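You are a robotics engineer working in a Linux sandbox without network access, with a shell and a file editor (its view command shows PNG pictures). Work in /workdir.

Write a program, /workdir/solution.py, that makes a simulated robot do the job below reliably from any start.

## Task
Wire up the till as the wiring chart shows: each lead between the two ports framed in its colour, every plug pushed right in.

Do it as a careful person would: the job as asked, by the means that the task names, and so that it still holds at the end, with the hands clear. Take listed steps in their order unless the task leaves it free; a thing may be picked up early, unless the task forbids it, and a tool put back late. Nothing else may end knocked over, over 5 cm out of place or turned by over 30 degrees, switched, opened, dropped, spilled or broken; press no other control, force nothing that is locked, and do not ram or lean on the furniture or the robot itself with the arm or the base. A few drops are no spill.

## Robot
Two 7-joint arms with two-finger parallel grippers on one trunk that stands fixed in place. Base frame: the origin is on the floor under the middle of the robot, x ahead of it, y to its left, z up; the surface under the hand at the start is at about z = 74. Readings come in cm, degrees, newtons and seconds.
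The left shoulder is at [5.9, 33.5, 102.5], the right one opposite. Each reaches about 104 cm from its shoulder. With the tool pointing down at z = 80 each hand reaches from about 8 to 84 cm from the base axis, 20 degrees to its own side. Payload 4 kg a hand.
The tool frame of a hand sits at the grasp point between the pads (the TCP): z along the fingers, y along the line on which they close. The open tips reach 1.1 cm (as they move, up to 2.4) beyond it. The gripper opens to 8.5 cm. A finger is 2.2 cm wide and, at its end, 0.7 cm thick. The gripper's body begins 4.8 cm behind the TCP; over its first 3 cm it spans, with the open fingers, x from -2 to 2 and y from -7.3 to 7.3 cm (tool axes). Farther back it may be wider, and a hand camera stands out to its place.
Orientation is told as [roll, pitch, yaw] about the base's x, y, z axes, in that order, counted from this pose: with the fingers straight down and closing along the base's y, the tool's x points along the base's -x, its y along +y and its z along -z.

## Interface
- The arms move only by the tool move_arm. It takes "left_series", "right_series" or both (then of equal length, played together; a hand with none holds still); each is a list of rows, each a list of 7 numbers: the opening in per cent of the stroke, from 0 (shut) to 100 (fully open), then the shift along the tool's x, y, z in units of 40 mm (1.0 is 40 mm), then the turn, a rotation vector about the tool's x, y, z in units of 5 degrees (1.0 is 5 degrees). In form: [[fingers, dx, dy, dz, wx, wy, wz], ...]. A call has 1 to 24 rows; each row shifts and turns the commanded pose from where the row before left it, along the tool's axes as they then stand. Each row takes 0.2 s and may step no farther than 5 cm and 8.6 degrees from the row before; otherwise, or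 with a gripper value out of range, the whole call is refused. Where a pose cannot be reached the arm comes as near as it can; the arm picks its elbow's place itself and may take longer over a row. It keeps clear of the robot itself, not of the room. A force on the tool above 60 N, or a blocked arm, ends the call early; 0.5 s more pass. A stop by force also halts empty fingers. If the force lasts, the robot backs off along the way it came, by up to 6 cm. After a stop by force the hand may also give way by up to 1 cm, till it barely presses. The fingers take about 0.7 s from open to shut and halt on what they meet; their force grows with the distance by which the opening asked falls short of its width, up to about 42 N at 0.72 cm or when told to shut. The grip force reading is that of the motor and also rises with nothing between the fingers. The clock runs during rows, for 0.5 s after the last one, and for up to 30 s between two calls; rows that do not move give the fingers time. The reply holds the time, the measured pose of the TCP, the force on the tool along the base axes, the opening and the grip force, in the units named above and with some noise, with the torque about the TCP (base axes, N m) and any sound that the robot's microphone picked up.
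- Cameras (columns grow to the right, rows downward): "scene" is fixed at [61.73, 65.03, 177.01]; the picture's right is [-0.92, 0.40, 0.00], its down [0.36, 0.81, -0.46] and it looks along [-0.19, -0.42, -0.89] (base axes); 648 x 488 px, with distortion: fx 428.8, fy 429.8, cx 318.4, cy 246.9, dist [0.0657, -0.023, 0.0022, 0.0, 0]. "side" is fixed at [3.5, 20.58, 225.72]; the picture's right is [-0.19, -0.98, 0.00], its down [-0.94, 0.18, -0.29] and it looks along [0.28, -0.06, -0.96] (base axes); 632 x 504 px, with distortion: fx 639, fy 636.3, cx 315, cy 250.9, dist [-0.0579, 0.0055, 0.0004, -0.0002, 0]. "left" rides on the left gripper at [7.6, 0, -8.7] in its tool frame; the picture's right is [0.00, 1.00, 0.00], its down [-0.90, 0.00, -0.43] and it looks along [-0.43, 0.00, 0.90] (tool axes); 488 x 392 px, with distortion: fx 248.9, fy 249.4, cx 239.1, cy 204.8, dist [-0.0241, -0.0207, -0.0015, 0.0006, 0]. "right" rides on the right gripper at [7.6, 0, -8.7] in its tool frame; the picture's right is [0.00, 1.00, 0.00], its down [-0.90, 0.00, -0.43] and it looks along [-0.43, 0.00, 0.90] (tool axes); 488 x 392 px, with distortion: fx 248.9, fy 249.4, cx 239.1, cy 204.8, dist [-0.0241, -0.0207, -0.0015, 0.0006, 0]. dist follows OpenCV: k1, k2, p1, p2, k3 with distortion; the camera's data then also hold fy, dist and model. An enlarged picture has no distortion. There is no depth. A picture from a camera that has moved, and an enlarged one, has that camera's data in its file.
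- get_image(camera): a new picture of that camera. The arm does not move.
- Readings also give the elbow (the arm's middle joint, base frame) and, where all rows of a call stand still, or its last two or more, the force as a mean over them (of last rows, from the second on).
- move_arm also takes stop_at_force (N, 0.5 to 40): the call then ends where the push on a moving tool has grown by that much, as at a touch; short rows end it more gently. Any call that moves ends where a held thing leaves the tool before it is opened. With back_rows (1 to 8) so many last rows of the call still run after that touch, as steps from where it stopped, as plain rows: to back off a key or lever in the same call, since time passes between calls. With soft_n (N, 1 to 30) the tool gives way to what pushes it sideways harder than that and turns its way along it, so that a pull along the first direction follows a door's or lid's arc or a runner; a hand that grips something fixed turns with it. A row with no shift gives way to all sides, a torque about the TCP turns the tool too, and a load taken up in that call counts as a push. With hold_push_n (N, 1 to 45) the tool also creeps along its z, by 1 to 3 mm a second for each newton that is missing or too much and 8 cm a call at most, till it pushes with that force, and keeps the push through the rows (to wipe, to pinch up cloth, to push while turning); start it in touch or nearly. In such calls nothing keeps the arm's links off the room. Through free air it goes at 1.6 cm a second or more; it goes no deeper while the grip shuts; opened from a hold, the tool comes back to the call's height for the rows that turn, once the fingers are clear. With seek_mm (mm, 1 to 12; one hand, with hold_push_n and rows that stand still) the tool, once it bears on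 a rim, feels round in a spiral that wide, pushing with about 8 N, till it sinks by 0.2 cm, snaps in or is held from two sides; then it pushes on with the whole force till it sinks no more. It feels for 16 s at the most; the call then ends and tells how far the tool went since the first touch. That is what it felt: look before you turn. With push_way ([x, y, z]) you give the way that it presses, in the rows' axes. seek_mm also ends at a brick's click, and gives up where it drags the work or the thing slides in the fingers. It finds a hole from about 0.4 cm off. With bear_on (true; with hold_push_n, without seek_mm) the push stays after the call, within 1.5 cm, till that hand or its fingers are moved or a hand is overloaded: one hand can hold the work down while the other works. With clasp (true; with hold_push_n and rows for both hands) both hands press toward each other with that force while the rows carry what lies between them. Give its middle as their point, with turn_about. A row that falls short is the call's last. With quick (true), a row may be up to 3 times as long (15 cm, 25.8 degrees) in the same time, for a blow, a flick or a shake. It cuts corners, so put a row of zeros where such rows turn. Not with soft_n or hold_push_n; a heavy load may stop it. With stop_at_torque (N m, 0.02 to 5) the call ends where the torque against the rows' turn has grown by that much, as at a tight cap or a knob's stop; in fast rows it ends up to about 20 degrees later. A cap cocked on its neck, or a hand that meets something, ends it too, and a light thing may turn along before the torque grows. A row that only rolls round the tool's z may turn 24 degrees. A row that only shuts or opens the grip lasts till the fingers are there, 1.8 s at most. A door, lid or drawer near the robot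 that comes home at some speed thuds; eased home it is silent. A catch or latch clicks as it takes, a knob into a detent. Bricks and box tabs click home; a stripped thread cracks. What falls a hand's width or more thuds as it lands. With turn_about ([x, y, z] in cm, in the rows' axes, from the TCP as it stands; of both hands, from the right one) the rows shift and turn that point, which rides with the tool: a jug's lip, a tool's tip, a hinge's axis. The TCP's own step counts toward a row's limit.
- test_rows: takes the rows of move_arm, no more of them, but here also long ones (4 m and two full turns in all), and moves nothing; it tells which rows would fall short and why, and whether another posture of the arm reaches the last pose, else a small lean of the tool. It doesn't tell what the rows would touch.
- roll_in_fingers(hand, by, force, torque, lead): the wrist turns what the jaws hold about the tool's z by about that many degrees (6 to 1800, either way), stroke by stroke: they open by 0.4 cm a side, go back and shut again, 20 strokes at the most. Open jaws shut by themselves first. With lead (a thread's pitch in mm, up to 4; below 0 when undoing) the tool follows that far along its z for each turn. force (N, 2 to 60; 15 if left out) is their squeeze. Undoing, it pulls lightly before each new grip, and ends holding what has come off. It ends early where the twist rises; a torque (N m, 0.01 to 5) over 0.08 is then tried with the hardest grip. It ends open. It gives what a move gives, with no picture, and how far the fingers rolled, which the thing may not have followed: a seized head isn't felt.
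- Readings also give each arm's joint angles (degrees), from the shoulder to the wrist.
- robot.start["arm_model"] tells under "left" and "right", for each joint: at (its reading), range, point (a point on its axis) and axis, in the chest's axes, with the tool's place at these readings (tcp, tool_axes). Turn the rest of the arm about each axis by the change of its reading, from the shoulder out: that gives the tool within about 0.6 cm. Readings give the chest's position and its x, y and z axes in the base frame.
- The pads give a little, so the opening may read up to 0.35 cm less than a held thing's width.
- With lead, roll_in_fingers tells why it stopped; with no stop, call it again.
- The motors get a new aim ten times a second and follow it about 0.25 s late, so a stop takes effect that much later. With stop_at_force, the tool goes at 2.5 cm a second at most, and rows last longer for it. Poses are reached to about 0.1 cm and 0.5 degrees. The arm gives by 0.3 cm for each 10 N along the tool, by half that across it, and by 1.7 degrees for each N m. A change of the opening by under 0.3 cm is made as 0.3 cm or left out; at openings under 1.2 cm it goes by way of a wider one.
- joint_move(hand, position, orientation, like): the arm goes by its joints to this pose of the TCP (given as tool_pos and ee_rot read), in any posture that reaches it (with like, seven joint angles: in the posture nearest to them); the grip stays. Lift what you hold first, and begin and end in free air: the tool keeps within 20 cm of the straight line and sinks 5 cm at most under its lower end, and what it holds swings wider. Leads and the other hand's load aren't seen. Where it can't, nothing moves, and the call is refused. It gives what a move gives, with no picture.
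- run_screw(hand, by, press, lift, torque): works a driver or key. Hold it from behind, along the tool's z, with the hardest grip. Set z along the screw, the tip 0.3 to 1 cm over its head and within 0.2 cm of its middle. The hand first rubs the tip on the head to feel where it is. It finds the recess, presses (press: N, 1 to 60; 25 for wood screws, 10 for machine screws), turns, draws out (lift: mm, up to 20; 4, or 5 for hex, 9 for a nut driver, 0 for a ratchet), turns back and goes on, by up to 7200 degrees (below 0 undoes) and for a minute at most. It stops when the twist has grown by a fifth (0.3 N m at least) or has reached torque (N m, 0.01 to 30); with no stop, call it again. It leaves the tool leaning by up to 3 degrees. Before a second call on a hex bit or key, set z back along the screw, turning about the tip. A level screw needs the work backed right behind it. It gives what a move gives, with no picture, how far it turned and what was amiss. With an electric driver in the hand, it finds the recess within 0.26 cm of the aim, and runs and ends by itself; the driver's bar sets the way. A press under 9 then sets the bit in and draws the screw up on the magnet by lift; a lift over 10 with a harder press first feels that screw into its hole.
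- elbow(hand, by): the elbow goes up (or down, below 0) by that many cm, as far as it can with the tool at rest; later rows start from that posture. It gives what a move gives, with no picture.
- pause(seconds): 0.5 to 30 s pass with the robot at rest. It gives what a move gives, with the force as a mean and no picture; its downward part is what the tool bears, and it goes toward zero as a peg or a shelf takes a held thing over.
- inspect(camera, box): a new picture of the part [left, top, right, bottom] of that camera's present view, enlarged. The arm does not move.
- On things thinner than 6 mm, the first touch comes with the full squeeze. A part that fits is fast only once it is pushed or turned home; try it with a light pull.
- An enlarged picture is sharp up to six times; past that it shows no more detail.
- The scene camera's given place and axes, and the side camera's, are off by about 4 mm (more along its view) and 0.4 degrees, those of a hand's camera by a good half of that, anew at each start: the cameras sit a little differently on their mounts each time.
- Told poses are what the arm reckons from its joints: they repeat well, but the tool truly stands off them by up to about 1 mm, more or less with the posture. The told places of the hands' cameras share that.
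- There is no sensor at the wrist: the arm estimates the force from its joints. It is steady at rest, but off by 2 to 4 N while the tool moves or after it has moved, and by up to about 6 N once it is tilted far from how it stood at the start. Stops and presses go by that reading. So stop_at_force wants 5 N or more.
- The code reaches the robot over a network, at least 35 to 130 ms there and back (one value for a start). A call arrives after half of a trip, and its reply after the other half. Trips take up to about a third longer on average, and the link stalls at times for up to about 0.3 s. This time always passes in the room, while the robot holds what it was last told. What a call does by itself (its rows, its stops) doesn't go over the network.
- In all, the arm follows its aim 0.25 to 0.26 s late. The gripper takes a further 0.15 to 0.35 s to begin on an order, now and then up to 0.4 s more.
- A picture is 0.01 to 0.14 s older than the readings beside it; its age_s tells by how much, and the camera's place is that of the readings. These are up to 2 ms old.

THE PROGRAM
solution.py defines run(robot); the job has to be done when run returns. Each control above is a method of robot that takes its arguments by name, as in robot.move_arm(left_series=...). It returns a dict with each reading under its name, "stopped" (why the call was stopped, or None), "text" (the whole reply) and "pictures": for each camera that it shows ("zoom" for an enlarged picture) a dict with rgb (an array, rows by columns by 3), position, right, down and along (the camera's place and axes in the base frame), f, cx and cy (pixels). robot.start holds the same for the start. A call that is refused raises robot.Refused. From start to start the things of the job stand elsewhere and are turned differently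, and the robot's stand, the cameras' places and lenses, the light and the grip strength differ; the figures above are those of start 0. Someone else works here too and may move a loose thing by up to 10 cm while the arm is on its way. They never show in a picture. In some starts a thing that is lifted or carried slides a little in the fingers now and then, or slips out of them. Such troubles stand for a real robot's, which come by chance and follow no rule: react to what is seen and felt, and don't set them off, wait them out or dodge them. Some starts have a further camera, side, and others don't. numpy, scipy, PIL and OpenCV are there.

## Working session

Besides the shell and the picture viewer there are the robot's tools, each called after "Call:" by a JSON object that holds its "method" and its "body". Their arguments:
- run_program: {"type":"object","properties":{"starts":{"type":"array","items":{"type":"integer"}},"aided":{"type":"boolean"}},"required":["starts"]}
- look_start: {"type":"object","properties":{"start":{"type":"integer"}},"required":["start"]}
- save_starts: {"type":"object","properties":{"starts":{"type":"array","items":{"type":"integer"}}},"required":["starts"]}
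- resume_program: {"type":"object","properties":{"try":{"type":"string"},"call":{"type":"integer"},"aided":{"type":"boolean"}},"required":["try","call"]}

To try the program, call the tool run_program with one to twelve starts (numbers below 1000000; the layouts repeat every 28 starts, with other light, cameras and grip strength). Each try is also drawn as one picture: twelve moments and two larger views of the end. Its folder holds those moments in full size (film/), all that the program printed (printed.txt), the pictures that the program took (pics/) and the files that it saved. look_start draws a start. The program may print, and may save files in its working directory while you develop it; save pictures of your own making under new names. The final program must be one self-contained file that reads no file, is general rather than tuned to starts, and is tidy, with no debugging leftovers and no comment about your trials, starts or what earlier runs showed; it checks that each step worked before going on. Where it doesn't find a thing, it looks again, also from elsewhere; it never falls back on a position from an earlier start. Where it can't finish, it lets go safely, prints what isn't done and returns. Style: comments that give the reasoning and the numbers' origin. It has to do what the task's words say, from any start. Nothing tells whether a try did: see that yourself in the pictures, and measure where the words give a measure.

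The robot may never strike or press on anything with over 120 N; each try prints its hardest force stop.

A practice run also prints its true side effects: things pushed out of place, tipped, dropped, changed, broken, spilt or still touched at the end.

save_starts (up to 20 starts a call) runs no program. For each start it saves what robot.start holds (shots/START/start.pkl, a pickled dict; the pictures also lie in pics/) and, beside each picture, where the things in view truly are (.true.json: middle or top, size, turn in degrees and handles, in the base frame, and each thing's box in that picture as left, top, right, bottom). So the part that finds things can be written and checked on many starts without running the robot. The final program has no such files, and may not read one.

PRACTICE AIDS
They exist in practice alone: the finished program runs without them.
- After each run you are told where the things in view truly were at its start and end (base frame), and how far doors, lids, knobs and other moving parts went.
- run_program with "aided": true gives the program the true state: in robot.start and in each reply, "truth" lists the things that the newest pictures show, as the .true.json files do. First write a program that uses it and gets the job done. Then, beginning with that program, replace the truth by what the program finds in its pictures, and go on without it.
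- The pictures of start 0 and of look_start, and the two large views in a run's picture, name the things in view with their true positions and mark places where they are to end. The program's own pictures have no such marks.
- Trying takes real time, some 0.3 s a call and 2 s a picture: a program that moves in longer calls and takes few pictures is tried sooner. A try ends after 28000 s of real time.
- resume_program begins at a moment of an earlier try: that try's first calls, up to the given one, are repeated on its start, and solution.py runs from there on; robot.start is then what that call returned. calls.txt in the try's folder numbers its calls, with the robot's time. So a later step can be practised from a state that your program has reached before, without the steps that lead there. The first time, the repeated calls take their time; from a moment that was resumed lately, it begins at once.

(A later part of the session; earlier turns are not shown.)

```bash
cd /workdir && cat src/c_bench.py; cat src/z_dev.py; cat build.sh
```

```text
# ---------------------------------------------------------------- the bench

# Leaning forward, the hand's body and camera keep clear of the devices while the fingers
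# still cover most of a plug's side.
PITCH = -12.0
TIP_REACH = 2.46  # of the finger tips beyond the TCP when nearly shut, felt on the table
GRIP_AT = 2.3     # from a plug's front to the middle of the pads
GRIPS = (GRIP_AT, 2.0, 2.6, 1.7)  # and the other places on its body that will do
SPARE = 0.8       # by which the fingers open wider than what they take
TABLE_DEPTH = 34  # before the devices' faces; the edge is some 3 cm farther


@dataclass(eq=False)
class Port:
    colour: str
    pose: np.ndarray
    first: np.ndarray         # its pose when it was first seen
    seated: bool = False      # a plug has been pushed at it and not been missed since
    confirmed: bool = False   # the last close look showed that plug right in
    lost: bool = False        # it wasn't where it was last seen
    drag_first: bool = False  # its plug couldn't be taken as it lay
    tries: int = 0


@dataclass(eq=False)
class Plug:
    colour: str
    pose: np.ndarray
    score: float
    cord: np.ndarray = None
    under: dict = None    # the leads that lie over its cord, as lying_over() tells them
    hidden: bool = False  # only its cord was seen


def grip_pose(plug, kind, pitch=PITCH, back=GRIP_AT):
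    """The tool's pose for holding a level plug, the tips' lowest corner 0.12 cm short of its underside."""
    lean = np.radians(pitch)
    rise = TIP_REACH * np.cos(lean) + PAD * abs(np.sin(lean)) + 0.12 - kind.height / 2
    return Tool.at(backed(plug, back - rise * np.tan(lean), rise)[:3], pitch, plug[5])


def carried(pose, before, after):
    """Where a thing gets to that rides with the tool."""
    turn = after.axes @ before.axes.T
    angles = Rotation.from_matrix(turn @ turned(*pose[3:])).as_euler('xyz', degrees=True)
    return np.r_[after.place + turn @ (pose[:3] - before.place), angles]


def level(pose, z):
    """The pose without its roll and pitch, at this height."""
    return np.r_[pose[:2], z, 0, 0, pose[5]]


@dataclass
class Hold:
    """A plug in the fingers: its pose, and the tool's at the same moment."""
    colour: str
    plug: np.ndarray
    tool: Tool

    def plug_at(self, tool):
        return carried(self.plug, self.tool, tool)

    def tool_for(self, plug):
        turn = turned(*plug[3:]) @ turned(*self.plug[3:]).T
        return Tool(plug[:3] + turn @ (self.tool.place - self.plug[:3]), turn @ self.tool.axes)


class Bench:
    """What is known of the devices and leads, and the choices that follow from it."""

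    def __init__(self, face):
        self.face, self.middle = face, 0.0  # x of the row of ports, and y of its middle
        self.ports = []
        self.plugs = []       # the loose ones
        self.overview = None  # the pictures in which they were found
        self.dice = np.random.default_rng(0)

    def mate(self, port):
        return next((other for other in self.ports if other.colour == port.colour and other is not port), port)

    def face_at(self, y):
        """The x of the nearest device's face."""
        places = np.array([port.pose[:2] for port in self.ports])
        return places[np.abs(np.asarray(y)[..., None] - places[:, 1]).argmin(-1), 0]

    def port_moved(self, port, pose):
        """Note a port's new pose. The till's ports are 5.5 cm apart and move together; others are over 9 apart."""
        device = [port]
        for member in device:
            device += [other for other in self.ports
                       if other not in device and np.linalg.norm(other.first[:2] - member.first[:2]) < 6.2]
        old = port.pose
        for member in device:
            member.pose = np.r_[placed(pose, (member.pose[:3] - old[:3]) @ turned(*old[3:])), pose[3:]]
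            member.lost = False

    def has_room(self, tool, gap):
        """Whether the hand can come down to this pose past the devices and the seated plugs.

        Each port stands for a block as wide and high as the printer, which is the largest device;
        the two screens rise to 25 cm, set back from the faces.
        """
        points = tool.place + hand_outline(gap) @ tool.axes.T
        for port in self.ports:
            ahead, aside, up = ((points - port.pose[:3]) @ turned(*port.pose[3:])).T
            top = np.where(ahead > 2.0, 25.0, 12.0) - PORT_HEIGHT
            if np.any((ahead > -0.6) & (np.abs(aside) < 6.5) & (up < top)):
                return False
            if port.seated and np.any((ahead > -BODY - SLEEVE - 2.0) & (np.abs(aside) < 1.4) & (up < 1.3)):
                return False
        return True

    def missing(self, port):
        """Whether the overview shows no plug where one is taken to be seated."""
        kind = KINDS[port.colour]
        body = placed(port.pose, flat((-1.0, -1.8, -2.6), (-0.25 * kind.width, 0, 0.25 * kind.width)))
        return (port.seated and self.overview.sees(body).all()
                and self.overview.amount([port.colour], body).mean() < 0.45)

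    # ------------------------------------------------------------ which plug next

    def other_end(self, plug, port):
        """The pose of the lead's other plug, as far as it is known."""
        loose = [other.pose for other in self.plugs if other.colour == plug.colour and other is not plug]
        return loose[0] if loose else self.mate(port).pose

    def hooks(self, plug, port):
        """The leads in whose bow a plug is caught, each with how far along the cord it lies on top.

        Lifted out of such a bow, the plug would wind the two leads round each other. Leads wired
        side by side have slack enough for that. With 8 cm or more between their ports they would
        pull each other tight, and haul the devices along.
        """
        own, hooks = (port.pose[1], self.mate(port).pose[1]), {}
        for colour, lengths in plug.under.items():
            ports = [other for other in self.ports if other.colour == colour]
            span = [other.pose[1] for other in ports]
            ends = [other.pose[1] for other in ports if other.seated]
            ends += [other.pose[1] for other in self.plugs if other.colour == colour]
            if (ends and span and max(min(span) - max(own), min(own) - max(span)) > 8.0
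                    and min(ends) - 4 < plug.pose[1] < max(ends) + 4 and lengths.min() < 28):
                hooks[colour] = lengths[lengths < 28].max()
        return hooks

    def grips(self, plug):
        """The leans and places on the body at which the hand has room to take a plug."""
        kind = KINDS[plug.colour]
        rivals = [placed(other.pose, flat(np.linspace(-BODY, 0.5, 8), (0,))) for other in self.plugs if other is not plug]

        def lands_free(back):
            """The middle of an open finger is 1 cm out from the plug's side, and its bevel nudges a neighbour 0.2 cm."""
            fingers = placed(plug.pose, flat((-back - 0.9, -back, 0.9 - back), (-kind.width / 2 - 1, kind.width / 2 + 1)))
            return all(np.linalg.norm(fingers[:, None] - rival, axis=2).min() > 1.2 for rival in rivals)

        return [(pitch, back) for pitch in (PITCH, -4.0, -20.0) for back in GRIPS
                if lands_free(back) and self.has_room(grip_pose(plug.pose, kind, pitch, back), kind.width + SPARE)]

    def awkward(self, plug, port):
        """Whether a plug has to be dragged by its cord before it can be taken to its port."""
        return bool(plug.hidden or port.drag_first or not self.grips(plug) or self.hooks(plug, port))

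    def pairs(self):
        """Each loose plug with its port, so that no lead gets a loop.

        A wired lead's cord turns clockwise from its right plug, so the loose plug from which it
        does that goes to the right port. Where little of the cord shows, the plugs' places decide.
        """
        for colour in KINDS:
            plugs = sorted((plug for plug in self.plugs if plug.colour == colour),
                           key=lambda plug: plug.pose[1] + 0.1 * turning(plug.cord))
            ports = [port for port in self.ports if port.colour == colour and not port.seated]
            if len(plugs) == 1 and turning(plugs[0].cord) > 0:
                ports.reverse()
            yield from zip(plugs, ports)

    def cost(self, plug, port):
        """How much trouble it is likely to make to seat this plug next."""
        kind, end, mate = KINDS[plug.colour], self.other_end(plug, port), self.mate(port)
        # Carried past the lead's other plug, it would lay a loop that rolls that plug on its side.
        loop = (port.pose[1] - end[1]) * np.sign(port.pose[1] - mate.pose[1]) < 4.0
        # Loose leads that are in the way will be gone once they are wired, so they go first.
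        loose = [colour for colour in other_than(plug.colour) if any(other.colour == colour for other in self.plugs)]
        caught = any(colour in loose for colour in self.hooks(plug, port))
        crowded = min(crowding(self.overview, loose, plug.pose, finger_room(back, kind.width)) for back in GRIPS) > CROWDED
        under = sum(colour in loose for colour in plug.under)
        # The cord will run out from both plugs in a bow, and bury the plugs that lie under that.
        span = np.linalg.norm(port.pose[:2] - end[:2])
        bulge = 4 + 0.58 * np.sqrt(max(CORD_LENGTH ** 2 - span ** 2, 0))
        knots = [backed(pose, by)[:2] for pose, by in ((port.pose, 4), (port.pose, bulge), (end, bulge), (end, 4))]
        t = np.linspace(0, 0.75, 30)[:, None]
        bow = np.r_[[port.pose[:2]], np.c_[(1 - t) ** 3, 3 * t * (1 - t) ** 2, 3 * t * t * (1 - t), t ** 3] @ knots]
        buried = sum(np.clip(2.5 - 0.5 * np.linalg.norm(bow - backed(other.pose, 2)[:2], axis=1).min(), 0, 1)
                     for other in self.plugs if other.colour != plug.colour)
        # A lead that goes far sweeps others along unless they are seated by then.
        way = abs(plug.pose[1] + end[1] - port.pose[1] - mate.pose[1]) / 2
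        return (20 * loop + 12 * caught + 4 * (crowded or plug.hidden) + 2 * buried + 1.5 * under + 0.1 * way
                + 0.5 * self.awkward(plug, port) - mate.seated + 2 * max(port.tries - 2, 0))

    # ------------------------------------------------------------ where to put an awkward plug

    def clearance(self, plug):
        """A function of points that tells how far they lie from the other leads."""
        x, y = np.mgrid[self.face - TABLE_DEPTH - 6:self.face + 4:0.2, self.middle - 60:self.middle + 64:0.2]
        points = np.stack([x, y, 0 * x + plug.pose[2]], -1)
        taken = (self.overview.amount(other_than(plug.colour), points) > 0.5) | ~self.overview.sees(points)
        # Specks shorter than 1 cm of cord are sheen or grain.
        blobs = ndimage.label(taken, np.ones((3, 3)))[0]
        field = 0.2 * ndimage.distance_transform_edt(~taken | (np.bincount(blobs.ravel())[blobs] < 10))
        return lambda places: read(field, (places[..., 1::-1] - [y[0, 0], x[0, 0]]) / 0.2)

    def unhandy(self, plug, port, spot, clearance):
        """How badly a plug would lie at this pose."""
        room = clearance(placed(spot, flat(np.linspace(-BODY - 1.5, 1, 5), (0,)))).min()
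        beside = (spot[1] - self.other_end(plug, port)[1]) * np.sign(port.pose[1] - self.mate(port).pose[1])
        off, yaw = self.face_at(spot[1]) - spot[0], abs(wrapped(spot[5]))
        # The hand needs 7 cm before a face, and reaches best beyond x = 38 and within 50 degrees of ahead.
        cramped = max(7 - off, 0) + 0.4 * max(38 - spot[0], 0) + 0.05 * max(yaw - 50, 0)
        # What has failed before is not to be done again in just the same way.
        chance = 0.4 * max(port.tries - 2, 0) * self.dice.random()
        return (1.5 * max(3.5 - room, 0) + 0.4 * np.clip(6 - beside, 0, 10) + cramped + chance
                + 0.05 * abs(spot[1] - port.pose[1]) + 0.005 * yaw)

    def spots(self, plug, port):
        """Poses in which to lay a held plug down, the best first."""
        clearance, end = self.clearance(plug), self.other_end(plug, port)
        spots = [np.array([self.face_at(y) - off, y, plug.pose[2], 0, 0, yaw]) for off in np.arange(8, 25, 2)
                 for y in port.pose[1] + np.arange(-24, 25, 2) for yaw in (0, -25, 25)]
        # The cord takes some 14 cm to turn round behind its plugs.
        spots = [spot for spot in spots if np.linalg.norm(spot[:2] - end[:2]) < CORD_LENGTH - 14]
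        return sorted(spots, key=lambda spot: self.unhandy(plug, port, spot, clearance))

    def best_drag(self, plug, port, index, pinch, turns, clearance):
        """The cost and the goal of the best straight drag from one point of a cord, at one of these turns.

        The plug follows along its cord, and then along the way that the fingers went.
        """
        mate, hooked = self.mate(port), max(self.hooks(plug, port).values(), default=None)
        slack = ((len(plug.cord) if plug.hidden else CORD_LENGTH / CORD_STEP) - index) * CORD_STEP
        best = np.inf, None
        for turn, far in product(turns, range(5, 27, 2)):
            goal = backed(pinch + [0, 0, 0, 0, 0, turn], far)
            # The rest of the cord leaves the fingers and its plug straight, for 4 cm or so.
            taut = np.linalg.norm(backed(goal, 4)[:2] - backed(self.other_end(plug, port), 8)[:2]) + 9 - slack
            if not self.face - TABLE_DEPTH < goal[0] < self.face - 6 or (taut > 0 and mate.seated):
                continue
            trail = np.r_[[plug.pose[:2]], plug.cord[:index + 1, :2], [goal[:2]]]
            lengths = np.r_[0, np.cumsum(np.linalg.norm(np.diff(trail, axis=0), axis=1))]
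            front, rear = np.transpose([np.interp([far, far + BODY + 2], lengths, column) for column in trail.T])
            spot = np.r_[front, plug.pose[2], 0, 0, yaw_of(front - rear)]
            raked = np.sum(clearance(np.linspace(pinch[:2], goal[:2], far)) < 1.2)
            caught = 0 if hooked is None else np.clip(hooked + BODY + SLEEVE + 3 - far, 0, 16)
            cost = (self.unhandy(plug, port, spot, clearance) + 0.6 * raked + 0.7 * caught + 0.2 * max(taut, 0)
                    + 0.4 * max(34 - goal[0], 0) + 0.04 * far + 0.01 * abs(turn))
            if cost < best[0]:
                best = cost, goal
        return best

    def drags(self, plug, port):
        """Ways to draw a plug out by its cord, the best first: the pose at which to pinch, and its goal."""
        clearance, drags = self.clearance(plug), []
        hooked = max(self.hooks(plug, port).values(), default=-np.inf)
        for index in range(4, min(len(plug.cord) - 3, int(34 / CORD_STEP)), 3):
            run = plug.cord[index - 3] - plug.cord[index + 3]
            pinch = np.r_[plug.cord[index], 0, 0, yaw_of(run)]
            if pinch[0] < self.face - TABLE_DEPTH:
                continue
            crowd = max(crowding(self.overview, other_than(plug.colour), pinch, finger_room(back, CORD))
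                        for back in (-0.5, 0.5))
            bend = 6 * CORD_STEP - np.linalg.norm(run[:2])
            # The nearer to the plug, the better it follows; but a hook has to be on the plug's side of the fingers.
            length = index * CORD_STEP
            place = 60 * crowd + 5 * bend + 0.08 * length + 10 * (length < hooked + 2)
            for turns in ((-70, -55, -40), (-25, -12, 0, 12, 25), (40, 55, 70)):
                cost, goal = self.best_drag(plug, port, index, pinch, turns, clearance)
                if goal is not None:
                    drags.append((place + cost, pinch, goal))
        return [drag[1:] for drag in sorted(drags, key=lambda drag: drag[0])]


# ---- development only
_log = open('log.txt', 'w'); _n = [0]; _calls = [0]
np.set_printoptions(precision=2, suppress=True, linewidth=200)
_fit = fit
def fit(view, pose, slack, outline, locate, reaches):
    last = []
    def spy(p):
        last[:] = outline(p); return last
    pose, seen = _fit(view, pose, slack, spy, locate, reaches)
    P = placed(pose, last[0])
    view.dbg = view.project(P) + last[1] * (last[2] * view.scale(P))[:, None], seen
    return pose, seen
def note(*a, view=None):
    tag = ''
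    if view is not None:
        _n[0] += 1; tag = ' #%d' % _n[0]
        im = np.clip(view.rgb, 0, 255).astype(np.uint8).copy()
        for p, ok in zip(*getattr(view, 'dbg', ((), ()))):
            cv2.circle(im, (int(round(p[0])), int(round(p[1]))), 1, (0, 255, 255) if ok else (255, 0, 255), -1)
        cv2.imwrite('n%03d.jpg' % _n[0], im[..., ::-1])
    print('[%d]' % _calls[0], *['%.2f' % x if isinstance(x, (float, np.floating)) else x for x in a], tag, file=_log, flush=True)
_run = run
class _Spy:
    def __init__(s, r): s._r = r
    def __getattr__(s, k):
        v = getattr(s._r, k)
        if k in ('start', 'Refused'): return v
        def f(**kw):
            _calls[0] += 1
            r = v(**kw)
            t = r.get('text', '')
            if r.get('truth'): _truth[0] = r['truth']
            if 'heard' in t or r.get('stopped'): note('   ~', k, r.get('stopped'), [l for l in t.splitlines() if l.startswith('heard')])
            return r
        return f
def run(robot):
    try:
        _run(_Spy(robot))
        for c in ('right', 'left'): robot.get_image(camera=c)
    except Exception:
        import traceback; note(traceback.format_exc()); raise
FORCE_DRAG = False
MOST_ROUNDS = 30
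RESUME = None
_truth = [None]
def truth_of(pose, colour):
    ts = [t for t in _truth[0] or [] if t['name'].startswith(colour + ' plug')]
    if not ts: return ''
    mid = backed(pose, (BODY + SLEEVE - KINDS[colour].tip) / 2)[:3]
    t = min(ts, key=lambda t: np.linalg.norm(np.array(t['centre']) - mid))
    return 'truth %s tilt %s yaw %.1f' % ((np.array(t['centre']) - mid) @ turned(*pose[3:]), t.get('tilt'), wrapped(t['yaw'] + 90 - pose[5]))
def save_state(job):
    import pickle
    b = job.bench
    pickle.dump(dict(face=b.face, middle=b.middle, ports=[vars(p) for p in b.ports],
                     hands=[dict(mount_error=h.mount_error, table=h.table, white=h.white, opening=h.opening, mount=h.mount, mount_axes=h.mount_axes,
                                 lens={k: v for k, v in h.lens.items() if k != 'rgb'}) for h in job.hands]),
                open('state%04d.pkl' % _calls[0], 'wb'))
if RESUME:
    import pickle
    _state = pickle.load(open(RESUME, 'rb'))
    def _init(self, robot):
        class R:
            def __getattr__(s, k): return getattr(robot, k)
        r = R()
        r.start = dict(robot.start, pictures={n: dict(h['lens'], rgb=np.full((392, 488, 3), 150, np.uint8)) for n, h in zip(('right', 'left'), _state['hands'])})
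        globals()['table_colour'] = lambda *a: None
        self.hands = [Hand(r, 'right'), Hand(r, 'left')]
        for h, d in zip(self.hands, _state['hands']):
            vars(h).update({k: v for k, v in d.items() if k != 'lens'})
        self.bench = Bench(_state['face']); self.bench.middle = _state['middle']
        self.bench.ports = [Port(**p) for p in _state['ports']]
    Job.__init__ = _init
    Job.prepare = lambda self: None
def note_survey(bench):
    ims = []
    for s in bench.overview.sights[:2]:
        im = np.clip(s.view.rgb, 0, 255).astype(np.uint8).copy()
        for p in bench.plugs:
            for q in s.view.project(p.cord)[::2]: cv2.circle(im, (int(round(q[0])), int(round(q[1]))), 0, (0, 0, 0), -1)
            cv2.circle(im, tuple(int(x) for x in s.view.project(p.pose[:3])), 3, (255, 0, 255), 1)
        ims.append(im[:350])
    class V: rgb = np.concatenate(ims, 1)
    note('survey', len(bench.overview.sights), ' '.join('%s(%.0f,%.0f,%.0f|%.1f|%.0f)' % (p.colour[0], *p.pose[[0, 1, 5]], p.score, len(p.cord) * .5)
                            for p in sorted(bench.plugs, key=lambda p: p.pose[1])), view=V)
cd /workdir; cat src/a_vision.py src/b_hand.py src/c_bench.py src/d_job.py src/z_dev.py > solution.py; python -m py_compile solution.py; wc -l solution.py
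```

```bash
cd /workdir && sed -n 1,330p src/d_job.py
```

```text
# ---------------------------------------------------------------- the job

STAND_OFF = 3.5  # from here the socket shows between the fingers, just over the plug's tip
TRAVEL = 15.0    # height of the TCP over the table at which the fingers clear the devices' fronts
MOST_TRIES = 10  # for one port
MOST_ROUNDS = 60


def first_guess_of_faces(hands):
    """The x at which the light table gives way to the dark devices, straight before each camera."""
    edges = []
    for hand in hands:
        view = View(hand.lens)
        x, y = np.meshgrid(np.arange(40.0, 85.0, 0.5), view.origin[1] + np.arange(-8.0, 8.0))
        light = read(view.rgb[..., 0], view.project(np.stack([x, y, 0 * x + hand.table], -1)))
        dark = ndimage.maximum_filter1d(light, 5, axis=1) < 0.5 * hand.white[0]
        edges += [x[0, row.argmax()] - 1.0 for row in dark if row.any()]
    return float(np.median(edges)) if edges else 60.0


class Job:
    def __init__(self, robot):
        self.hands = [Hand(robot, 'right'), Hand(robot, 'left')]
        self.bench = Bench(first_guess_of_faces(self.hands))

    # ------------------------------------------------------------ getting about

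    def hands_for(self, y):
        """Both hands, the one on this side first."""
        return self.hands if y < 0 else self.hands[::-1]

    def make_room(self, hand, *ys):
        """Keep the other hand 28 cm off these places: each is 15 cm wide, and the forearms splay."""
        other = self.hands[1 - self.hands.index(hand)]
        y = max(ys, key=lambda y: y * other.side)
        if (other.tool.place[1] - y) * other.side < 28:
            self.travel(other, self.lookout(other, y + other.side * 30))

    def path_to(self, hand, target):
        """Up, across and down, so that the fingers pass over everything."""
        if np.linalg.norm((target.place - hand.aim.place)[:2]) < 2.0 and np.linalg.norm(hand.aim.turn_to(target)) < 20:
            return [target]
        high = hand.table + TRAVEL
        return [tool.at_height(high) for tool in (hand.aim, target) if tool.place[2] < high] + [target]

    def travel(self, hand, target):
        """Bring an empty hand to a pose in free air, by way of its home posture if need be."""
        if not hand.reaches(*self.path_to(hand, target)):
            self.go_home(hand)
        path = self.path_to(hand, target)
        if target.place[2] < hand.table + TRAVEL:
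            hand.move(*path[:-1])
            hand.feel(target)
        else:
            hand.move(*path, rest=1)

    def go_home(self, hand):
        """The home pose is 30 cm over the table, higher than the till's screen."""
        home = Tool.at([45, hand.side * 24, hand.table + 32], 0, 0)
        if hand.tool.place[2] < home.place[2] - 6:
            try:
                hand.move(hand.aim.at_height(home.place[2] - 4))
            except Trouble:
                if hand.tool.place[2] < hand.table + 20:
                    raise
        if not hand.swing(home, HOME_JOINTS):
            hand.move(home)

    def lookout(self, hand, y, ahead=0.0):
        """A pose from which the camera looks down on the whole depth of table before the devices."""
        middle = self.bench.face - TABLE_DEPTH / 2 + 1
        camera = np.array([np.clip(middle + ahead, 34, 52), y, hand.table + 44])
        # The part of the picture that the fingers leave free is centred 8 degrees off the tool's z.
        tool = Tool.at(camera, 8.0 - np.degrees(np.arctan2(middle - camera[0], 44)), 0)
        return tool.shifted(-tool.axes @ hand.mount)

    # ------------------------------------------------------------ finding the ports

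    def check_camera(self, hand):
        """Measure where the camera really sits, with bare table behind the finger tips."""
        hand.open_to(STROKE * CHECK_OPENING / 100)
        for y, pitch in ((22, 15), (28, 20), (16, 25), (34, 10)):
            self.travel(hand, Tool.at([max(self.bench.face - 14, 38), hand.side * y, hand.table + 18], pitch, 0))
            view = hand.zoom(hand.tool.place + 1.3 * hand.tool.axes[:, 2], 3)
            error = camera_error(view, view.tool.pose(), hand.gap)
            note('camera', hand.name, error, view=view)
            if error is not None:
                hand.mount_error = error
                return

    def ports_near(self, hand, x, y, half_width, known):
        """The ports that show round (x, y) from 30 cm off, but for the `known` ones: colour and pose of each."""
        self.make_room(hand, y)
        self.travel(hand, Tool.at([max(x - 9.5, 41), y, hand.table + 20.5], -15, 0))
        view = hand.look()
        found, tried = [], 0
        for pose, _ in find_frames(view, hand.table, hand.white, (x - 9, x + 7), (y - half_width, y + half_width)):
            # The keys and the top edges of the devices line up behind the ports, and score less.
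            if any(abs(pose[1] - port.pose[1]) < 3.5 for port in known + found):
                continue
            view = hand.zoom(pose[:3], 5)
            pose, share = fit_port(view, pose, None, (1, 1, 0.5, 0, 0, 10), search=(0.9, 0.6))
            colour = frame_colour(view, pose, hand.white)
            note('port', colour, pose, share, view=view)
            if share > 0.7 and sum(port.colour == colour for port in known + found) < 2:
                found.append(Port(colour, pose, pose))
            tried += 1
            if tried == 8 or len(known + found) == 2 * len(KINDS):
                break
        return found

    def find_ports(self):
        """Look along the row of devices, and again from other places till all ten ports are known."""
        bench = self.bench
        for ahead, out in ((0, 24), (0, 10), (0, 38), (7, 24), (-7, 24), (7, 10), (-7, 10), (7, 38), (-7, 38)):
            for hand in self.hands:
                if len(bench.ports) < 2 * len(KINDS):
                    with suppress(Trouble):
                        bench.ports += self.ports_near(hand, bench.face + ahead, hand.side * out - 2, 26, bench.ports)
        bench.ports.sort(key=lambda port: port.pose[1])
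        if bench.ports:
            bench.face, _, height = np.median([port.pose[:3] for port in bench.ports], axis=0)
            bench.middle = (bench.ports[0].pose[1] + bench.ports[-1].pose[1]) / 2
            for hand in self.hands:
                hand.table = height - PORT_HEIGHT
        note('table', self.hands[0].table, 'face', bench.face, bench.middle)

    def seated_near(self, hand, port, y):
        """Poses of the plugs of a port's colour that stand at a dark face near it, seen from above."""
        self.make_room(hand, y)
        self.travel(hand, self.lookout(hand, y))
        sight = hand.sight(backed(port.pose, 6)[:3], 1.8)
        places = port.pose[:2] + np.mgrid[-18:4:0.15, -12:12:0.15].reshape(2, -1).T
        underside = hand.table + PORT_HEIGHT - KINDS[port.colour].height / 2
        face = flat((0.6, 1.2), (-0.8, 0.8))
        return [pose for pose, _ in find_plugs(sight, port.colour, underside, places) if abs(pose[5]) < 60
                and read(sight.view.rgb[..., 0], sight.view.project(placed(pose, face))).mean() < 0.4 * hand.white[0]]

    def find_again(self, port):
        """Look for a port whose device has moved: by its frame or, where a plug hides that, by the plug."""
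        mate, port.lost = self.bench.mate(port), False
        for ahead, aside in ((0, 0), (0, 7), (0, -7), (-8, 0)):
            x, y = port.pose[:2] + [ahead, aside]
            hand = self.hands_for(y)[0]
            found = port.seated and self.seated_near(hand, port, y)
            found = found or [other.pose for other in self.ports_near(hand, x, y, 13, [mate]) if other.colour == port.colour]
            note('find again', port.colour, found)
            if found:
                self.bench.port_moved(port, level(found[0], port.pose[2]))
                return
        port.tries += 4
        mate.tries += 4
        raise Trouble(f'a {port.colour} port is not to be found')

    def gauge_table(self, hand):
        """Take the table's height from a port seen as closely as when plugging in.

        A frame's size gives its distance to about 0.03 cm from there, and to 0.2 cm from afar.
        """
        ports = sorted(self.bench.ports, key=lambda port: abs(port.pose[1] - self.bench.middle - hand.side * 14))
        for port in ports[:3]:
            kind = KINDS[port.colour]
            self.make_room(hand, port.pose[1])
            self.travel(hand, grip_pose(backed(port.pose, STAND_OFF + 1, 1.5), kind))
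            view = hand.zoom(port.pose[:3], 4)
            pose, share = fit_port(view, port.pose, kind, (1, 1, 1, 0, 0, 3))
            note('gauge', hand.name, pose, share, view=view)
            if share > 0.8:
                hand.table = pose[2] - PORT_HEIGHT
                return

    # ------------------------------------------------------------ finding the plugs

    def plugs_in(self, hand, sight, places, colour):
        """The loose plugs of one colour that a picture shows at these places."""
        places = places[places[:, 0] < self.bench.face_at(places[:, 1]) + 0.5]
        # A seated plug seems to lie where the line of sight through it meets the table.
        origin = sight.view.origin
        for port in self.bench.ports:
            if port.seated and port.colour == colour:
                body = backed(port.pose, BODY / 2 + 0.3)[:3]
                seems = origin + (body - origin) * (origin[2] - hand.table - 0.6) / (origin[2] - body[2])
                places = places[np.linalg.norm(places - seems[:2], axis=1) > 2.6]
        return [Plug(colour, pose, score) for pose, score in find_plugs(sight, colour, hand.table, places)]

    def survey(self):
        """Find the loose plugs and trace their cords, looking from more places while some are missing."""
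        bench = self.bench
        wanted = {colour: sum(port.colour == colour and not port.seated for port in bench.ports) for colour in KINDS}
        places = np.mgrid[bench.face - TABLE_DEPTH - 2:bench.face + 4:0.15,
                          bench.middle - 58:bench.middle + 62:0.15].reshape(2, -1).T
        sights, seen = [], []
        for out, ahead in ((24, 0), (42, 0), (10, -6), (28, 8)):
            for hand in self.hands:
                y = bench.middle + hand.side * out
                with suppress(Trouble):
                    self.make_room(hand, y)
                    self.travel(hand, self.lookout(hand, y, ahead))
                    sights.append(hand.sight([bench.face - TABLE_DEPTH, y, hand.table], 1.5))
                    seen += [plug for colour in KINDS if wanted[colour]
                             for plug in self.plugs_in(hand, sights[-1], places, colour)]
            bench.plugs = []
            for plug in sorted(seen, key=lambda plug: -plug.score):
                alike = [other for other in bench.plugs if other.colour == plug.colour]
                if len(alike) < wanted[plug.colour] and all(
                        np.linalg.norm(backed(other.pose, BODY / 2)[:2] - backed(plug.pose, BODY / 2)[:2]) > 1.7
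                        for other in alike):
                    bench.plugs.append(plug)
            if len(bench.plugs) == sum(wanted.values()):
                break
        if not sights:
            raise Trouble('neither hand got to where it can see the table')
        bench.overview, table = Overview(sights), self.hands[0].table
        for plug in bench.plugs:
            plug.cord = trace_cord(bench.overview, plug.colour, plug.pose, table)
        # A plug that doesn't show is at the far end of the cord from the one that does.
        for colour in KINDS:
            ends = [plug.pose for plug in bench.plugs if plug.colour == colour]
            ends += [port.pose for port in bench.ports if port.colour == colour and port.seated]
            if len(ends) == 1 and wanted[colour]:
                cord = trace_cord(bench.overview, colour, ends[0], table)[::-1]
                if len(cord) * CORD_STEP > CORD_LENGTH / 2:
                    end = np.r_[cord[0, :2], table + KINDS[colour].height / 2, 0, 0, yaw_of(cord[0] - cord[2])]
                    bench.plugs.append(Plug(colour, backed(end, -BODY - SLEEVE), 0.0, cord, hidden=True))
        for plug in bench.plugs:
            plug.under = lying_over(bench.overview, plug.colour, plug.cord)
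        note_survey(bench)

    # ------------------------------------------------------------ taking a plug

    def carry_path(self, hand, plug, grip, goal):
        """The way of the tool from its grip on a lying plug to a goal.

        It begins backward, out from under what may hang over the tip. Then it goes high, so that
        half the cord hangs in the air instead of raking over the other leads.
        """
        out = grip.shifted(3.5 * UP - 2.5 * heading(plug[5]))
        if out.place[0] < 34 or not self.bench.has_room(out, 2.0):
            out = grip.shifted(3.5 * UP)
        return [out, out.at_height(hand.table + TRAVEL), goal.at_height(hand.table + TRAVEL), goal]

    def plan(self, plug, port):
        """A hand and a lean with which a plug is in reach, and whether its port is so too; or None."""
        kind = KINDS[plug.colour]
        for whole_way, hand in product((True, False), self.hands_for(plug.pose[1] + port.pose[1])):
            self.make_room(hand, plug.pose[1], port.pose[1])
            for pitch in dict.fromkeys(pitch for pitch, _ in self.bench.grips(plug)):
                grip, ready, seat = (grip_pose(pose, kind, pitch)
                                     for pose in (plug.pose, backed(port.pose, STAND_OFF), backed(port.pose, -1)))
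                onward = self.carry_path(hand, plug.pose, grip, ready) + [seat]
                if hand.reaches(*self.path_to(hand, grip.shifted(7 * UP)), grip, *(onward if whole_way else onward[:2])):
                    return hand, pitch, whole_way
        return None

    def way_in(self, sight, plug, pitch):
        """Where on its body to take a plug, and how far aside to come down as a wedge (None: no need); or None.

        Shut fingers get down past a cord that hangs over the plug, and sweep it aside as they open.
        """
        kind, ways = KINDS[plug.colour], []
        for back in (back for lean, back in self.bench.grips(plug) if lean == pitch):
            crowd = close_crowding(sight, plug.colour, plug.pose, finger_room(back, kind.width), kind.width)
            if crowd < CROWDED / 3:
                return back, None
            for aside in np.arange(-2.4, 2.5, 0.6):
                entry = grip_pose(plug.pose, kind, pitch, back).shifted(aside * heading(plug.pose[5] + 90) + UP)
                if (close_crowding(sight, plug.colour, plug.pose, wedge_room(back, aside), kind.width) < CROWDED / 3
                        and self.bench.has_room(entry, 0.0)):
                    ways.append((20 * crowd + 0.3 * abs(aside) + 0.3 * abs(back - GRIP_AT), back, aside))
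        return min(ways)[1:] if ways else None

    def close_look(self, hand, plug, pitch):
        """Hover over a plug and correct its pose. Returns the way in to it, or None."""
        kind = KINDS[plug.colour]
        hand.open_to(kind.width + SPARE)
        for _ in range(3):
            self.travel(hand, grip_pose(plug.pose, kind, pitch).shifted(7 * UP))
            sight = hand.sight(backed(plug.pose, BODY)[:3], 1.8)
            near = backed(plug.pose, BODY / 2)[:2] + np.mgrid[-3:3:0.1, -3:3:0.1].reshape(2, -1).T
            plugs = self.plugs_in(hand, sight, near, plug.colour)
            if not plugs:
                note('close: none', view=sight.view)
                if sight.amount([plug.colour], placed(plug.pose, flat(np.linspace(-BODY, 0, 12), (0,)))).mean() > 0.25:
                    return None
                raise Trouble(f'the {plug.colour} plug is not where it was')
            pose, share = fit_plug(sight, plug.colour, plugs[0].pose, (1, 1, 0, 0, 0, 10))
            moved, turn = np.linalg.norm(pose[:2] - plug.pose[:2]), abs(wrapped(pose[5] - plug.pose[5]))
            note('close', plug.colour, pose, share, 'moved', moved, turn, [round(close_crowding(sight, plug.colour, pose, finger_room(back, kind.width), kind.width), 3) for back in GRIPS], view=sight.view)
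            if turn > 60 or share < 0.35:
                return None
            plug.pose = pose
            if moved < 1.5 and turn < 15:
                return self.way_in(sight, plug, pitch)
        return None

    def see_held(self, hand, colour, pose):
        """A picture of the plug in the fingers and of what lies ahead of it, and the plug's pose in it."""
        sight = hand.sight(placed(pose, [-0.7, 0.0, 0.5]), 2.7)
        pose = carried(pose, hand.tool, sight.view.tool)
        pose = backed(pose, -front_edge(sight, colour, pose))
        return sight, fit_plug(sight, colour, pose, (0.7, 0.5, 0, 0, 0, 0.3), (0.25, 0.1))[0]

    def close_on(self, hand, grip):
        """Come down on something and shut the fingers. The last 0.4 cm may be onto a cord, which gives way."""
        hand.feel(grip.shifted(0.4 * UP))
        hand.move(grip, step=0.5, rest=1)
        hand.open_to(0)

    def grasp(self, hand, colour, pose, pitch=PITCH, back=GRIP_AT, aside=None):
        """Take a plug from above, and note where it sits in the fingers."""
        kind = KINDS[colour]
        grip = grip_pose(pose, kind, pitch, back)
        if aside is not None:
            over = grip.shifted((kind.height + 0.15) * UP)
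            entry = over.shifted(aside * heading(pose[5] + 90))
            hand.open_to(0)
            hand.feel(entry.at_height(hand.aim.place[2]), entry, over)
            hand.open_to(kind.width + SPARE)
        self.close_on(hand, grip)
        # The pads square the plug up and centre it.
        closing = hand.tool.axes[:, 1]
        centred = np.r_[pose[:3] - ((pose[:3] - hand.tool.place) @ closing) * closing, 0, 0, yaw_of(closing) - 90]
        sight, seen = self.see_held(hand, colour, centred)
        note('grasp', colour, back, aside, 'gap', hand.gap, hand.force, 'dz', (hand.tool.place - grip.place)[2], (seen - centred)[:3] @ turned(*centred[3:]), 'covered %.3f' % covered(sight, colour, seen, back), view=sight.view)
        if abs(hand.gap - kind.width) > 0.15 or covered(sight, colour, seen, back) > 0.1:
            raise Trouble(f'the fingers did not close on the {colour} plug alone')
        return Hold(colour, seen, sight.view.tool)
```

```bash
cd /workdir && sed -n 330,640p src/d_job.py
```

```text
    def let_go(self, hand, width):
        """Take the load off the arm, open and rise straight up."""
        hand.ease()
        hand.open_to(width + SPARE)
        hand.move(hand.aim.shifted(6 * UP), step=1.5)

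    def carry(self, hand, hold, path):
        """Take a held plug along a path; where its cord catches, put it back where it lay."""
        try:
            hand.feel(*path)
        except Trouble:
            if not hand.slipped:
                hand.feel(hold.tool.at_height(hand.aim.place[2]), hold.tool.shifted(0.5 * UP))
            raise

    # ------------------------------------------------------------ moving a plug to a better place

    def lay_down(self, hand, hold, plug, port):
        """Lay a held plug on clear table, from where it can be taken anew."""
        high = hand.table + TRAVEL - 3
        for spot in self.bench.spots(plug, port)[:90:3]:
            down = hold.tool_for(spot).shifted(0.1 * UP)
            path = [hand.aim.at_height(high), down.at_height(high), down]
            self.make_room(hand, down.place[1])
            if self.bench.has_room(down, 3.0) and hand.reaches(*path):
                note('lay down', spot)
                self.carry(hand, hold, path)
                return
        hand.feel(hand.aim.at_height(high), hold.tool.at_height(high), hold.tool.shifted(0.5 * UP))

    def drag_path(self, hand, pinch, goal, flip):
        """The grip on a cord and the way on from there, low enough for the plug to slide out under other cords.

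        Upright, the whole of each finger tip gets down to the cord. Raised by 0.8 cm, the tips
        pass over the cords that lie on the table.
        """
        grip, end = (Tool.at(np.r_[pose[:2], hand.table + TIP_REACH + 0.03], 0, pose[5] + flip) for pose in (pinch, goal))
        under_way = Tool(0.6 * grip.place + 0.4 * end.place, end.axes)
        return [grip] + [tool.shifted(0.8 * UP) for tool in (grip, under_way, end)] + [end.shifted(0.3 * UP)]

    def plan_drag(self, pinch, goal):
        """A hand that can make this drag and its turn against the cord, which is round; or None."""
        flips = sorted((0, 180), key=lambda flip: abs(wrapped(pinch[5] + flip - 30)))
        for hand, flip in product(self.hands_for(pinch[1]), flips):
            path = self.drag_path(hand, pinch, goal, flip)
            if all(self.bench.has_room(tool, CORD + SPARE) for tool in path):
                self.make_room(hand, pinch[1], goal[1])
                if hand.reaches(*self.path_to(hand, path[0].shifted(7 * UP)), *path):
                    return hand, flip
        return None

    def drag(self, plug, port):
        """Draw a plug out into the open by its cord."""
        note('== drag', plug.colour, plug.pose, 'hidden', plug.hidden, 'hooks', self.bench.hooks(plug, port), 'grips', len(self.bench.grips(plug)), 'first', port.drag_first)
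        port.drag_first, crowded = False, []
        for pinch, goal in self.bench.drags(plug, port)[:30]:
            if any(np.linalg.norm(pinch[:2] - other[:2]) < 2.0 for other in crowded):
                continue
            plan = self.plan_drag(pinch, goal)
            if plan is None:
                continue
            hand, flip = plan
            hand.open_to(CORD + SPARE)
            self.travel(hand, self.drag_path(hand, pinch, goal, flip)[0].shifted(7 * UP))
            sight = hand.sight(pinch[:3], 1.8)
            found = find_cord(sight, plug.colour, pinch)
            note('pinch', hand.name, flip, pinch, found, 'goal', goal, found is not None and close_crowding(sight, plug.colour, found, finger_room(0, CORD), CORD), view=sight.view)
            if found is None or close_crowding(sight, plug.colour, found, finger_room(0, CORD), CORD) > CROWDED:
                crowded.append(pinch)
                continue
            grip, *onward = self.drag_path(hand, found, goal, flip)
            hand.move(grip.shifted(7 * UP))
            try:
                self.close_on(hand, grip)
                note('pinched', hand.gap, hand.force)
                # The pads give, so a cord reads about 0.3 cm.
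                if not 0.15 < hand.gap < 0.5:
                    raise Trouble(f'the fingers did not close on the {plug.colour} cord alone')
                hand.feel(*onward)
            finally:
                self.let_go(hand, CORD)
            return
        raise Trouble(f'the {plug.colour} cord can be taken nowhere')

    # ------------------------------------------------------------ plugging in

    def line_up(self, hand, hold, port):
        """From the stand-off, see where the plug now sits in the fingers and measure the port; False if it isn't there."""
        sight, seen = self.see_held(hand, hold.colour, hold.plug_at(hand.tool))
        expected = hold.plug_at(sight.view.tool)
        hold.plug = backed(hold.plug, (expected - seen)[:3] @ heading(expected[5]))
        note('held', hand.gap, 'slid', (seen - expected)[:3] @ turned(*expected[3:]), truth_of(expected, hold.colour), view=sight.view)
        prior = level(port.pose, hand.table + PORT_HEIGHT)
        pose, share = fit_port(sight.view, prior, KINDS[hold.colour], (1, 1, 0, 0, 0, 3), part=0.55, search=(1.2, 0.7))
        note('gap port', pose - prior, share, view=sight.view)
        if share > 0.55:
            self.bench.port_moved(port, pose)
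        return share > 0.55

    def push(self, hand, hold, port):
        """Push the plug at the port in small steps; True if it snapped in.

        The arm gives by 0.6 cm for each 10 N and counts as blocked near 40 N, so none of that may
        go into friction: the hand yields to what presses it sideways, and rocks a stiff plug.
        """
        kind, way = KINDS[hold.colour], heading(port.pose[5])
        rest, target, yielded = hand.force, hand.aim.shifted(0.6 * way), np.zeros(3)
        rocks, depth = [3, 3, 0, 0, -3, -3, -3, -3, 0, 3, 3, 0], -kind.tip
        log = []
        with suppress(Trouble):
            while True:
                hand.move(target, step=0.2, loaded=True)
                load, lag = hand.force - rest, (hand.aim.place - hand.tool.place) @ way
                force, depth = -load @ way, (hold.plug_at(hand.tool)[:3] - port.pose[:3]) @ way
                log.append('%.2f/%.0f,%.0f,%.0f' % (depth, force, load[1], load[2]))
                # A loose device slides back to its rail first. A tip that has missed stands on the face.
                if 'snap' in hand.heard or not rocks or depth > 6.0 or (force > 14 and depth < -0.65 * kind.tip - 0.1):
                    break
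                sideways = (load + force * way) * (force > 10)
                step = np.clip(yielded + 0.03 * (sideways - np.clip(sideways, -3, 3)), -0.5, 0.5) - yielded
                yielded += step
                target = hand.aim.shifted(step + 0.3 * way * (force < 35 and lag < 2.3))
                if force > 27 or lag > 2.3:
                    target = hold.tool_for(hold.plug_at(target) + [0, 0, 0, 0, rocks.pop(0), 0])
        note('push', ' '.join(log), hand.heard, yielded, hand.gap)
        if hand.slipped:
            raise Trouble(f'the {hold.colour} plug slipped out of the fingers')
        snapped = 'snap' in hand.heard
        # The face is now at the plug's front, or else at its catch or at the end of its tip.
        moved = depth - 0.1 if snapped else depth + 0.7
        if moved > 0.15:
            self.bench.port_moved(port, backed(port.pose, -moved))
        hand.ease()
        return snapped

    def plug_in(self, hand, hold, port):
        """From the stand-off, push a held plug into its port; if it misses, a little higher and then lower."""
        port.lost = not self.line_up(hand, hold, port)
        for lift in (0.0, 0.12, -0.12):
            if port.lost:
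                return
            start = hold.tool_for(backed(port.pose, KINDS[hold.colour].tip + 0.3, lift))
            hand.move(start, step=0.8, rest=1)
            hand.settle(start, 0.04)
            port.seated = True
            if self.push(hand, hold, port):
                return
            hand.feel(hand.aim.shifted(-1.5 * heading(port.pose[5])), hold.tool_for(backed(port.pose, STAND_OFF)))
            # If the port isn't to be seen now, its device has come along on the plug.
            port.seated = port.lost = not self.line_up(hand, hold, port)

    def connect(self, plug, port):
        """Seat a plug, or else lay it down in a better place; False if it can't be taken as it lies."""
        plan = self.plan(plug, port)
        note('==', plug.colour, plan and (plan[0].name, *plan[1:]), plug.pose, port.pose)
        if plan is None:
            return False
        hand, pitch, whole_way = plan
        way_in = self.close_look(hand, plug, pitch)
        if way_in is None:
            return False
        try:
            try:
                hold = self.grasp(hand, plug.colour, plug.pose, pitch, *way_in)
                path = self.carry_path(hand, hold.plug, hand.aim, hold.tool_for(backed(port.pose, STAND_OFF)))
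                self.carry(hand, hold, path if whole_way else path[:1])
            except Trouble:
                port.drag_first = not hand.slipped
                raise
            if whole_way:
                self.plug_in(hand, hold, port)
            if not port.seated:
                self.lay_down(hand, hold, plug, port)
        finally:
            self.let_go(hand, KINDS[plug.colour].width)
        if port.seated:
            self.check(port, hand)
        return True

    # ------------------------------------------------------------ checking

    def plug_in_port(self, hand, port):
        """The pose of the plug that stands in a port, or None."""
        kind = KINDS[port.colour]
        for _ in range(3):
            self.make_room(hand, port.pose[1])
            self.travel(hand, grip_pose(port.pose, kind).shifted(6 * UP))
            sight = hand.sight(backed(port.pose, 1.0)[:3], 3)
            prior = level(port.pose, hand.table + PORT_HEIGHT)
            pose, share = fit_port(sight.view, prior, None, (1, 1, 0, 0, 0, 5), search=(1.2, 0.9))
            note('seat port', pose - prior, share, view=sight.view)
            if share > 0.45:
                self.bench.port_moved(port, pose)
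                fits = [fit_plug(sight, port.colour, backed(pose, out), (1, 0.2, 0, 0, 0, 3)) for out in (0.0, 0.7)]
                plug, share = max(fits, key=lambda found: found[1])
                note('seat plug', plug - pose, share, view=sight.view)
                return plug if share > 0.5 and np.linalg.norm(plug[:2] - pose[:2]) < kind.tip + 0.2 else None
            self.find_again(port)
        port.tries += 4
        raise Trouble(f'the {port.colour} port does not show clearly')

    def check(self, port, hand=None):
        """See that a port's plug is right in and its device in its place, and set that right by the plug."""
        hand, kind = hand or self.hands_for(port.pose[1])[0], KINDS[port.colour]
        port.confirmed = False
        hand.open_to(kind.width + SPARE)
        for mend in (True, True, False):
            plug = self.plug_in_port(hand, port)
            port.seated = plug is not None
            # The catch takes about 0.5 cm short of home, and the picture is good to 0.15 cm.
            short = port.seated and (port.pose - plug)[:3] @ heading(port.pose[5]) > 0.25
            # Sliding back to the rail makes up to 3 cm.
            astray = np.linalg.norm(port.pose[:2] - port.first[:2]) > 4.0 or abs(port.pose[5] - port.first[5]) > 20
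            port.confirmed = port.seated and not short
            if not (mend and port.seated and (short or astray)):
                return
            note('== mend', port.colour, short, astray)
            try:
                hold = self.grasp(hand, port.colour, plug)
                if short:
                    self.push(hand, hold, port)
                else:
                    with suppress(Trouble):
                        hand.move(hold.tool_for(level(port.first, plug[2])), step=0.5, loaded=True, stop_at_force=20.0)
                    self.bench.port_moved(port, level(hold.plug_at(hand.tool), port.pose[2]))
            finally:
                self.let_go(hand, kind.width)

    # ------------------------------------------------------------ the whole job

    def step(self):
        """Look at the table and deal with one plug; False if there is none to deal with."""
        bench = self.bench
        hopeful = [port for port in bench.ports if port.tries < MOST_TRIES]
        for port in hopeful:
            if port.lost:
                self.find_again(port)
        self.survey()
        # A seated plug that has moved with its device must not pass for a loose one.
        missing = [port for port in hopeful if bench.missing(port)]
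        for port in missing:
            note('== missing', port.colour, port.pose)
            self.check(port)
        if missing:
            self.survey()
        pairs = [(plug, port) for plug, port in bench.pairs() if port in hopeful]
        if not pairs:
            return False
        note('costs', ' '.join('%s%.0f:%.1f%s' % (p.colour[0], p.pose[1], bench.cost(p, q), ''.join(c[0] for c in p.under)) for p, q in pairs))
        plug, port = min(pairs, key=lambda pair: bench.cost(*pair))
        port.tries += 1
        if FORCE_DRAG and port.tries == 1: port.drag_first = True
        if bench.awkward(plug, port) or not self.connect(plug, port):
            self.drag(plug, port)
        return True

    def prepare(self):
        """Get the cameras' errors, the ports and the table's height; each has a usable default."""
        for action in (self.go_home, self.check_camera):
            for hand in self.hands:
                with suppress(Trouble):
                    action(hand)
        self.find_ports()
        for hand in self.hands:
            with suppress(Trouble):
                self.gauge_table(hand)

    def wire(self):
        """Seat plug after plug and then look at them all once more, till three rounds have got nowhere."""
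        ports, idle = self.bench.ports, 0
        for _ in range(MOST_ROUNDS):
            save_state(self)
            if all(port.seated for port in ports):
                for port in ports:
                    with suppress(Trouble):
                        self.check(port)
                if all(port.confirmed for port in ports):
                    return
                idle += 1
            else:
                try:
                    idle += not self.step()
                except Trouble as trouble:
                    note('TROUBLE', trouble)
            if idle == 3:
                return

    def withdraw(self):
        for hand in self.hands:
            with suppress(Trouble):
                self.travel(hand, self.lookout(hand, self.bench.middle + hand.side * 24))

    def undone(self):
        """What isn't done, in words."""
        ports = self.bench.ports
        return ([f'a {colour} port was not found' for colour in KINDS if sum(port.colour == colour for port in ports) < 2]
                + [f'no plug was seen right in at the {port.colour} port at y = {port.pose[1]:.0f}'
                   for port in ports if not port.confirmed])


def run(robot):
    job = Job(robot)
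    job.prepare()
    job.wire()
    job.withdraw()
    undone = job.undone()
    print('Not done: ' + '; '.join(undone) + '.' if undone else 'All ten plugs were seen to be right in.')
```

```bash
cd /workdir && cat lg.py; python lg.py 020_start1 | cut -c1-210 | head -70
```

```text
import re,sys
# compact log: lg.py run from to
r=sys.argv[1]; a=int(sys.argv[2]) if len(sys.argv)>2 else 0; b=int(sys.argv[3]) if len(sys.argv)>3 else 99999
full=len(sys.argv)>4
for l in open(f'runs/{r}/log.txt'):
    m=re.match(r'\[(\d+)\] *(.*)',l)
    if not m: print(l.rstrip()[:160]); continue
    if not a<=int(m[1])<=b: continue
    t=m[2]
    if not full and not re.match(r'==|TROUBLE|~|find again|lay',t): continue
    if "None ['heard: snap']" in t and not full: continue
    t=re.sub(r'stopped in row \d+ \(\w+ hand\): the force on the tool changed.*?line','FORCE',t)
    t=re.sub(r'np.float64\(([^)]*)\)',r'\1',t); t=re.sub(r' +',' ',t); t=re.sub(r'\[ ?(\S+) (\S+) \S+ -?0\. -?0\. (\S+) ?\]',lambda m:'(%.0f,%.0f,%.0f)'%tuple(float(x) for x in m.groups()) if abs(float(m[1]))>10 else m[0],t)
    t=re.sub(r'FORCE.*','FORCE',t).replace('move_arm ','')
    print(m[1],t[:230 if t.startswith('push') else 150])
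43 == white ('right', -12.0, True) (51,-45,-12) (56,-50,0) 
61 TROUBLE the right arm fell short 
67 == drag white (57,-52,-12) hidden False hooks {} grips 0 first False 
79 ~ FORCE
92 == white ('right', -12.0, True) (49,-52,6) (56,-50,0) 
97 == drag white (49,-52,6) hidden False hooks {} grips 12 first False 
110 TROUBLE the fingers did not close on the white cord alone 
117 == white ('right', -12.0, True) (53,-35,12) (55,-22,-0) 
162 ~ FORCE
163 ~ FORCE
166 TROUBLE the right arm stopped: FORCE
173 == white ('right', -12.0, True) (49,-52,0) (56,-50,0) 
183 ~ FORCE
184 ~ FORCE
187 TROUBLE the right arm stopped: FORCE
194 == yellow ('left', -12.0, True) (48,4,18) (56,1,-0) 
236 == blue ('left', -12.0, True) (43,20,-18) (56,-5,-1) 
278 == blue ('left', -12.0, True) (46,29,66) (54,12,2) 
329 == red ('right', -12.0, True) (51,-17,18) (56,-40,0) 
374 == red ('right', -12.0, True) (47,-7,72) (56,-16,-1) 
417 == green ('right', -12.0, True) (41,-12,-48) (57,-10,0) 
462 == green ('right', -12.0, True) (36,-21,-48) (56,-30,0) 
500 == drag white (49,-52,0) hidden False hooks {} grips 12 first True 
511 ~ FORCE
513 ~ FORCE
526 == yellow ('left', -12.0, True) (43,13,60) (56,26,-0) 
569 == white ('right', -12.0, True) (44,-51,0) (56,-50,0) 
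578 == drag white (46,-49,0) hidden False hooks {} grips 12 first False 
603 == white ('right', -12.0, True) (40,-46,-24) (56,-50,0) 
608 == drag white (40,-46,-24) hidden False hooks {} grips 12 first False 
621 ~ FORCE
634 == white ('right', -12.0, True) (39,-41,-30) (56,-50,0) 
639 == drag white (39,-41,-30) hidden False hooks {} grips 12 first False 
651 ~ FORCE
653 ~ FORCE
666 == white ('right', -12.0, True) (37,-37,-36) (56,-50,0) 
675 == drag white (40,-39,-45) hidden False hooks {} grips 12 first False 
687 ~ FORCE
701 == white ('right', -12.0, True) (36,-32,-48) (56,-50,0) 
709 ~ FORCE
714 ~ FORCE
715 ~ FORCE
718 TROUBLE the right arm stopped: FORCE
```

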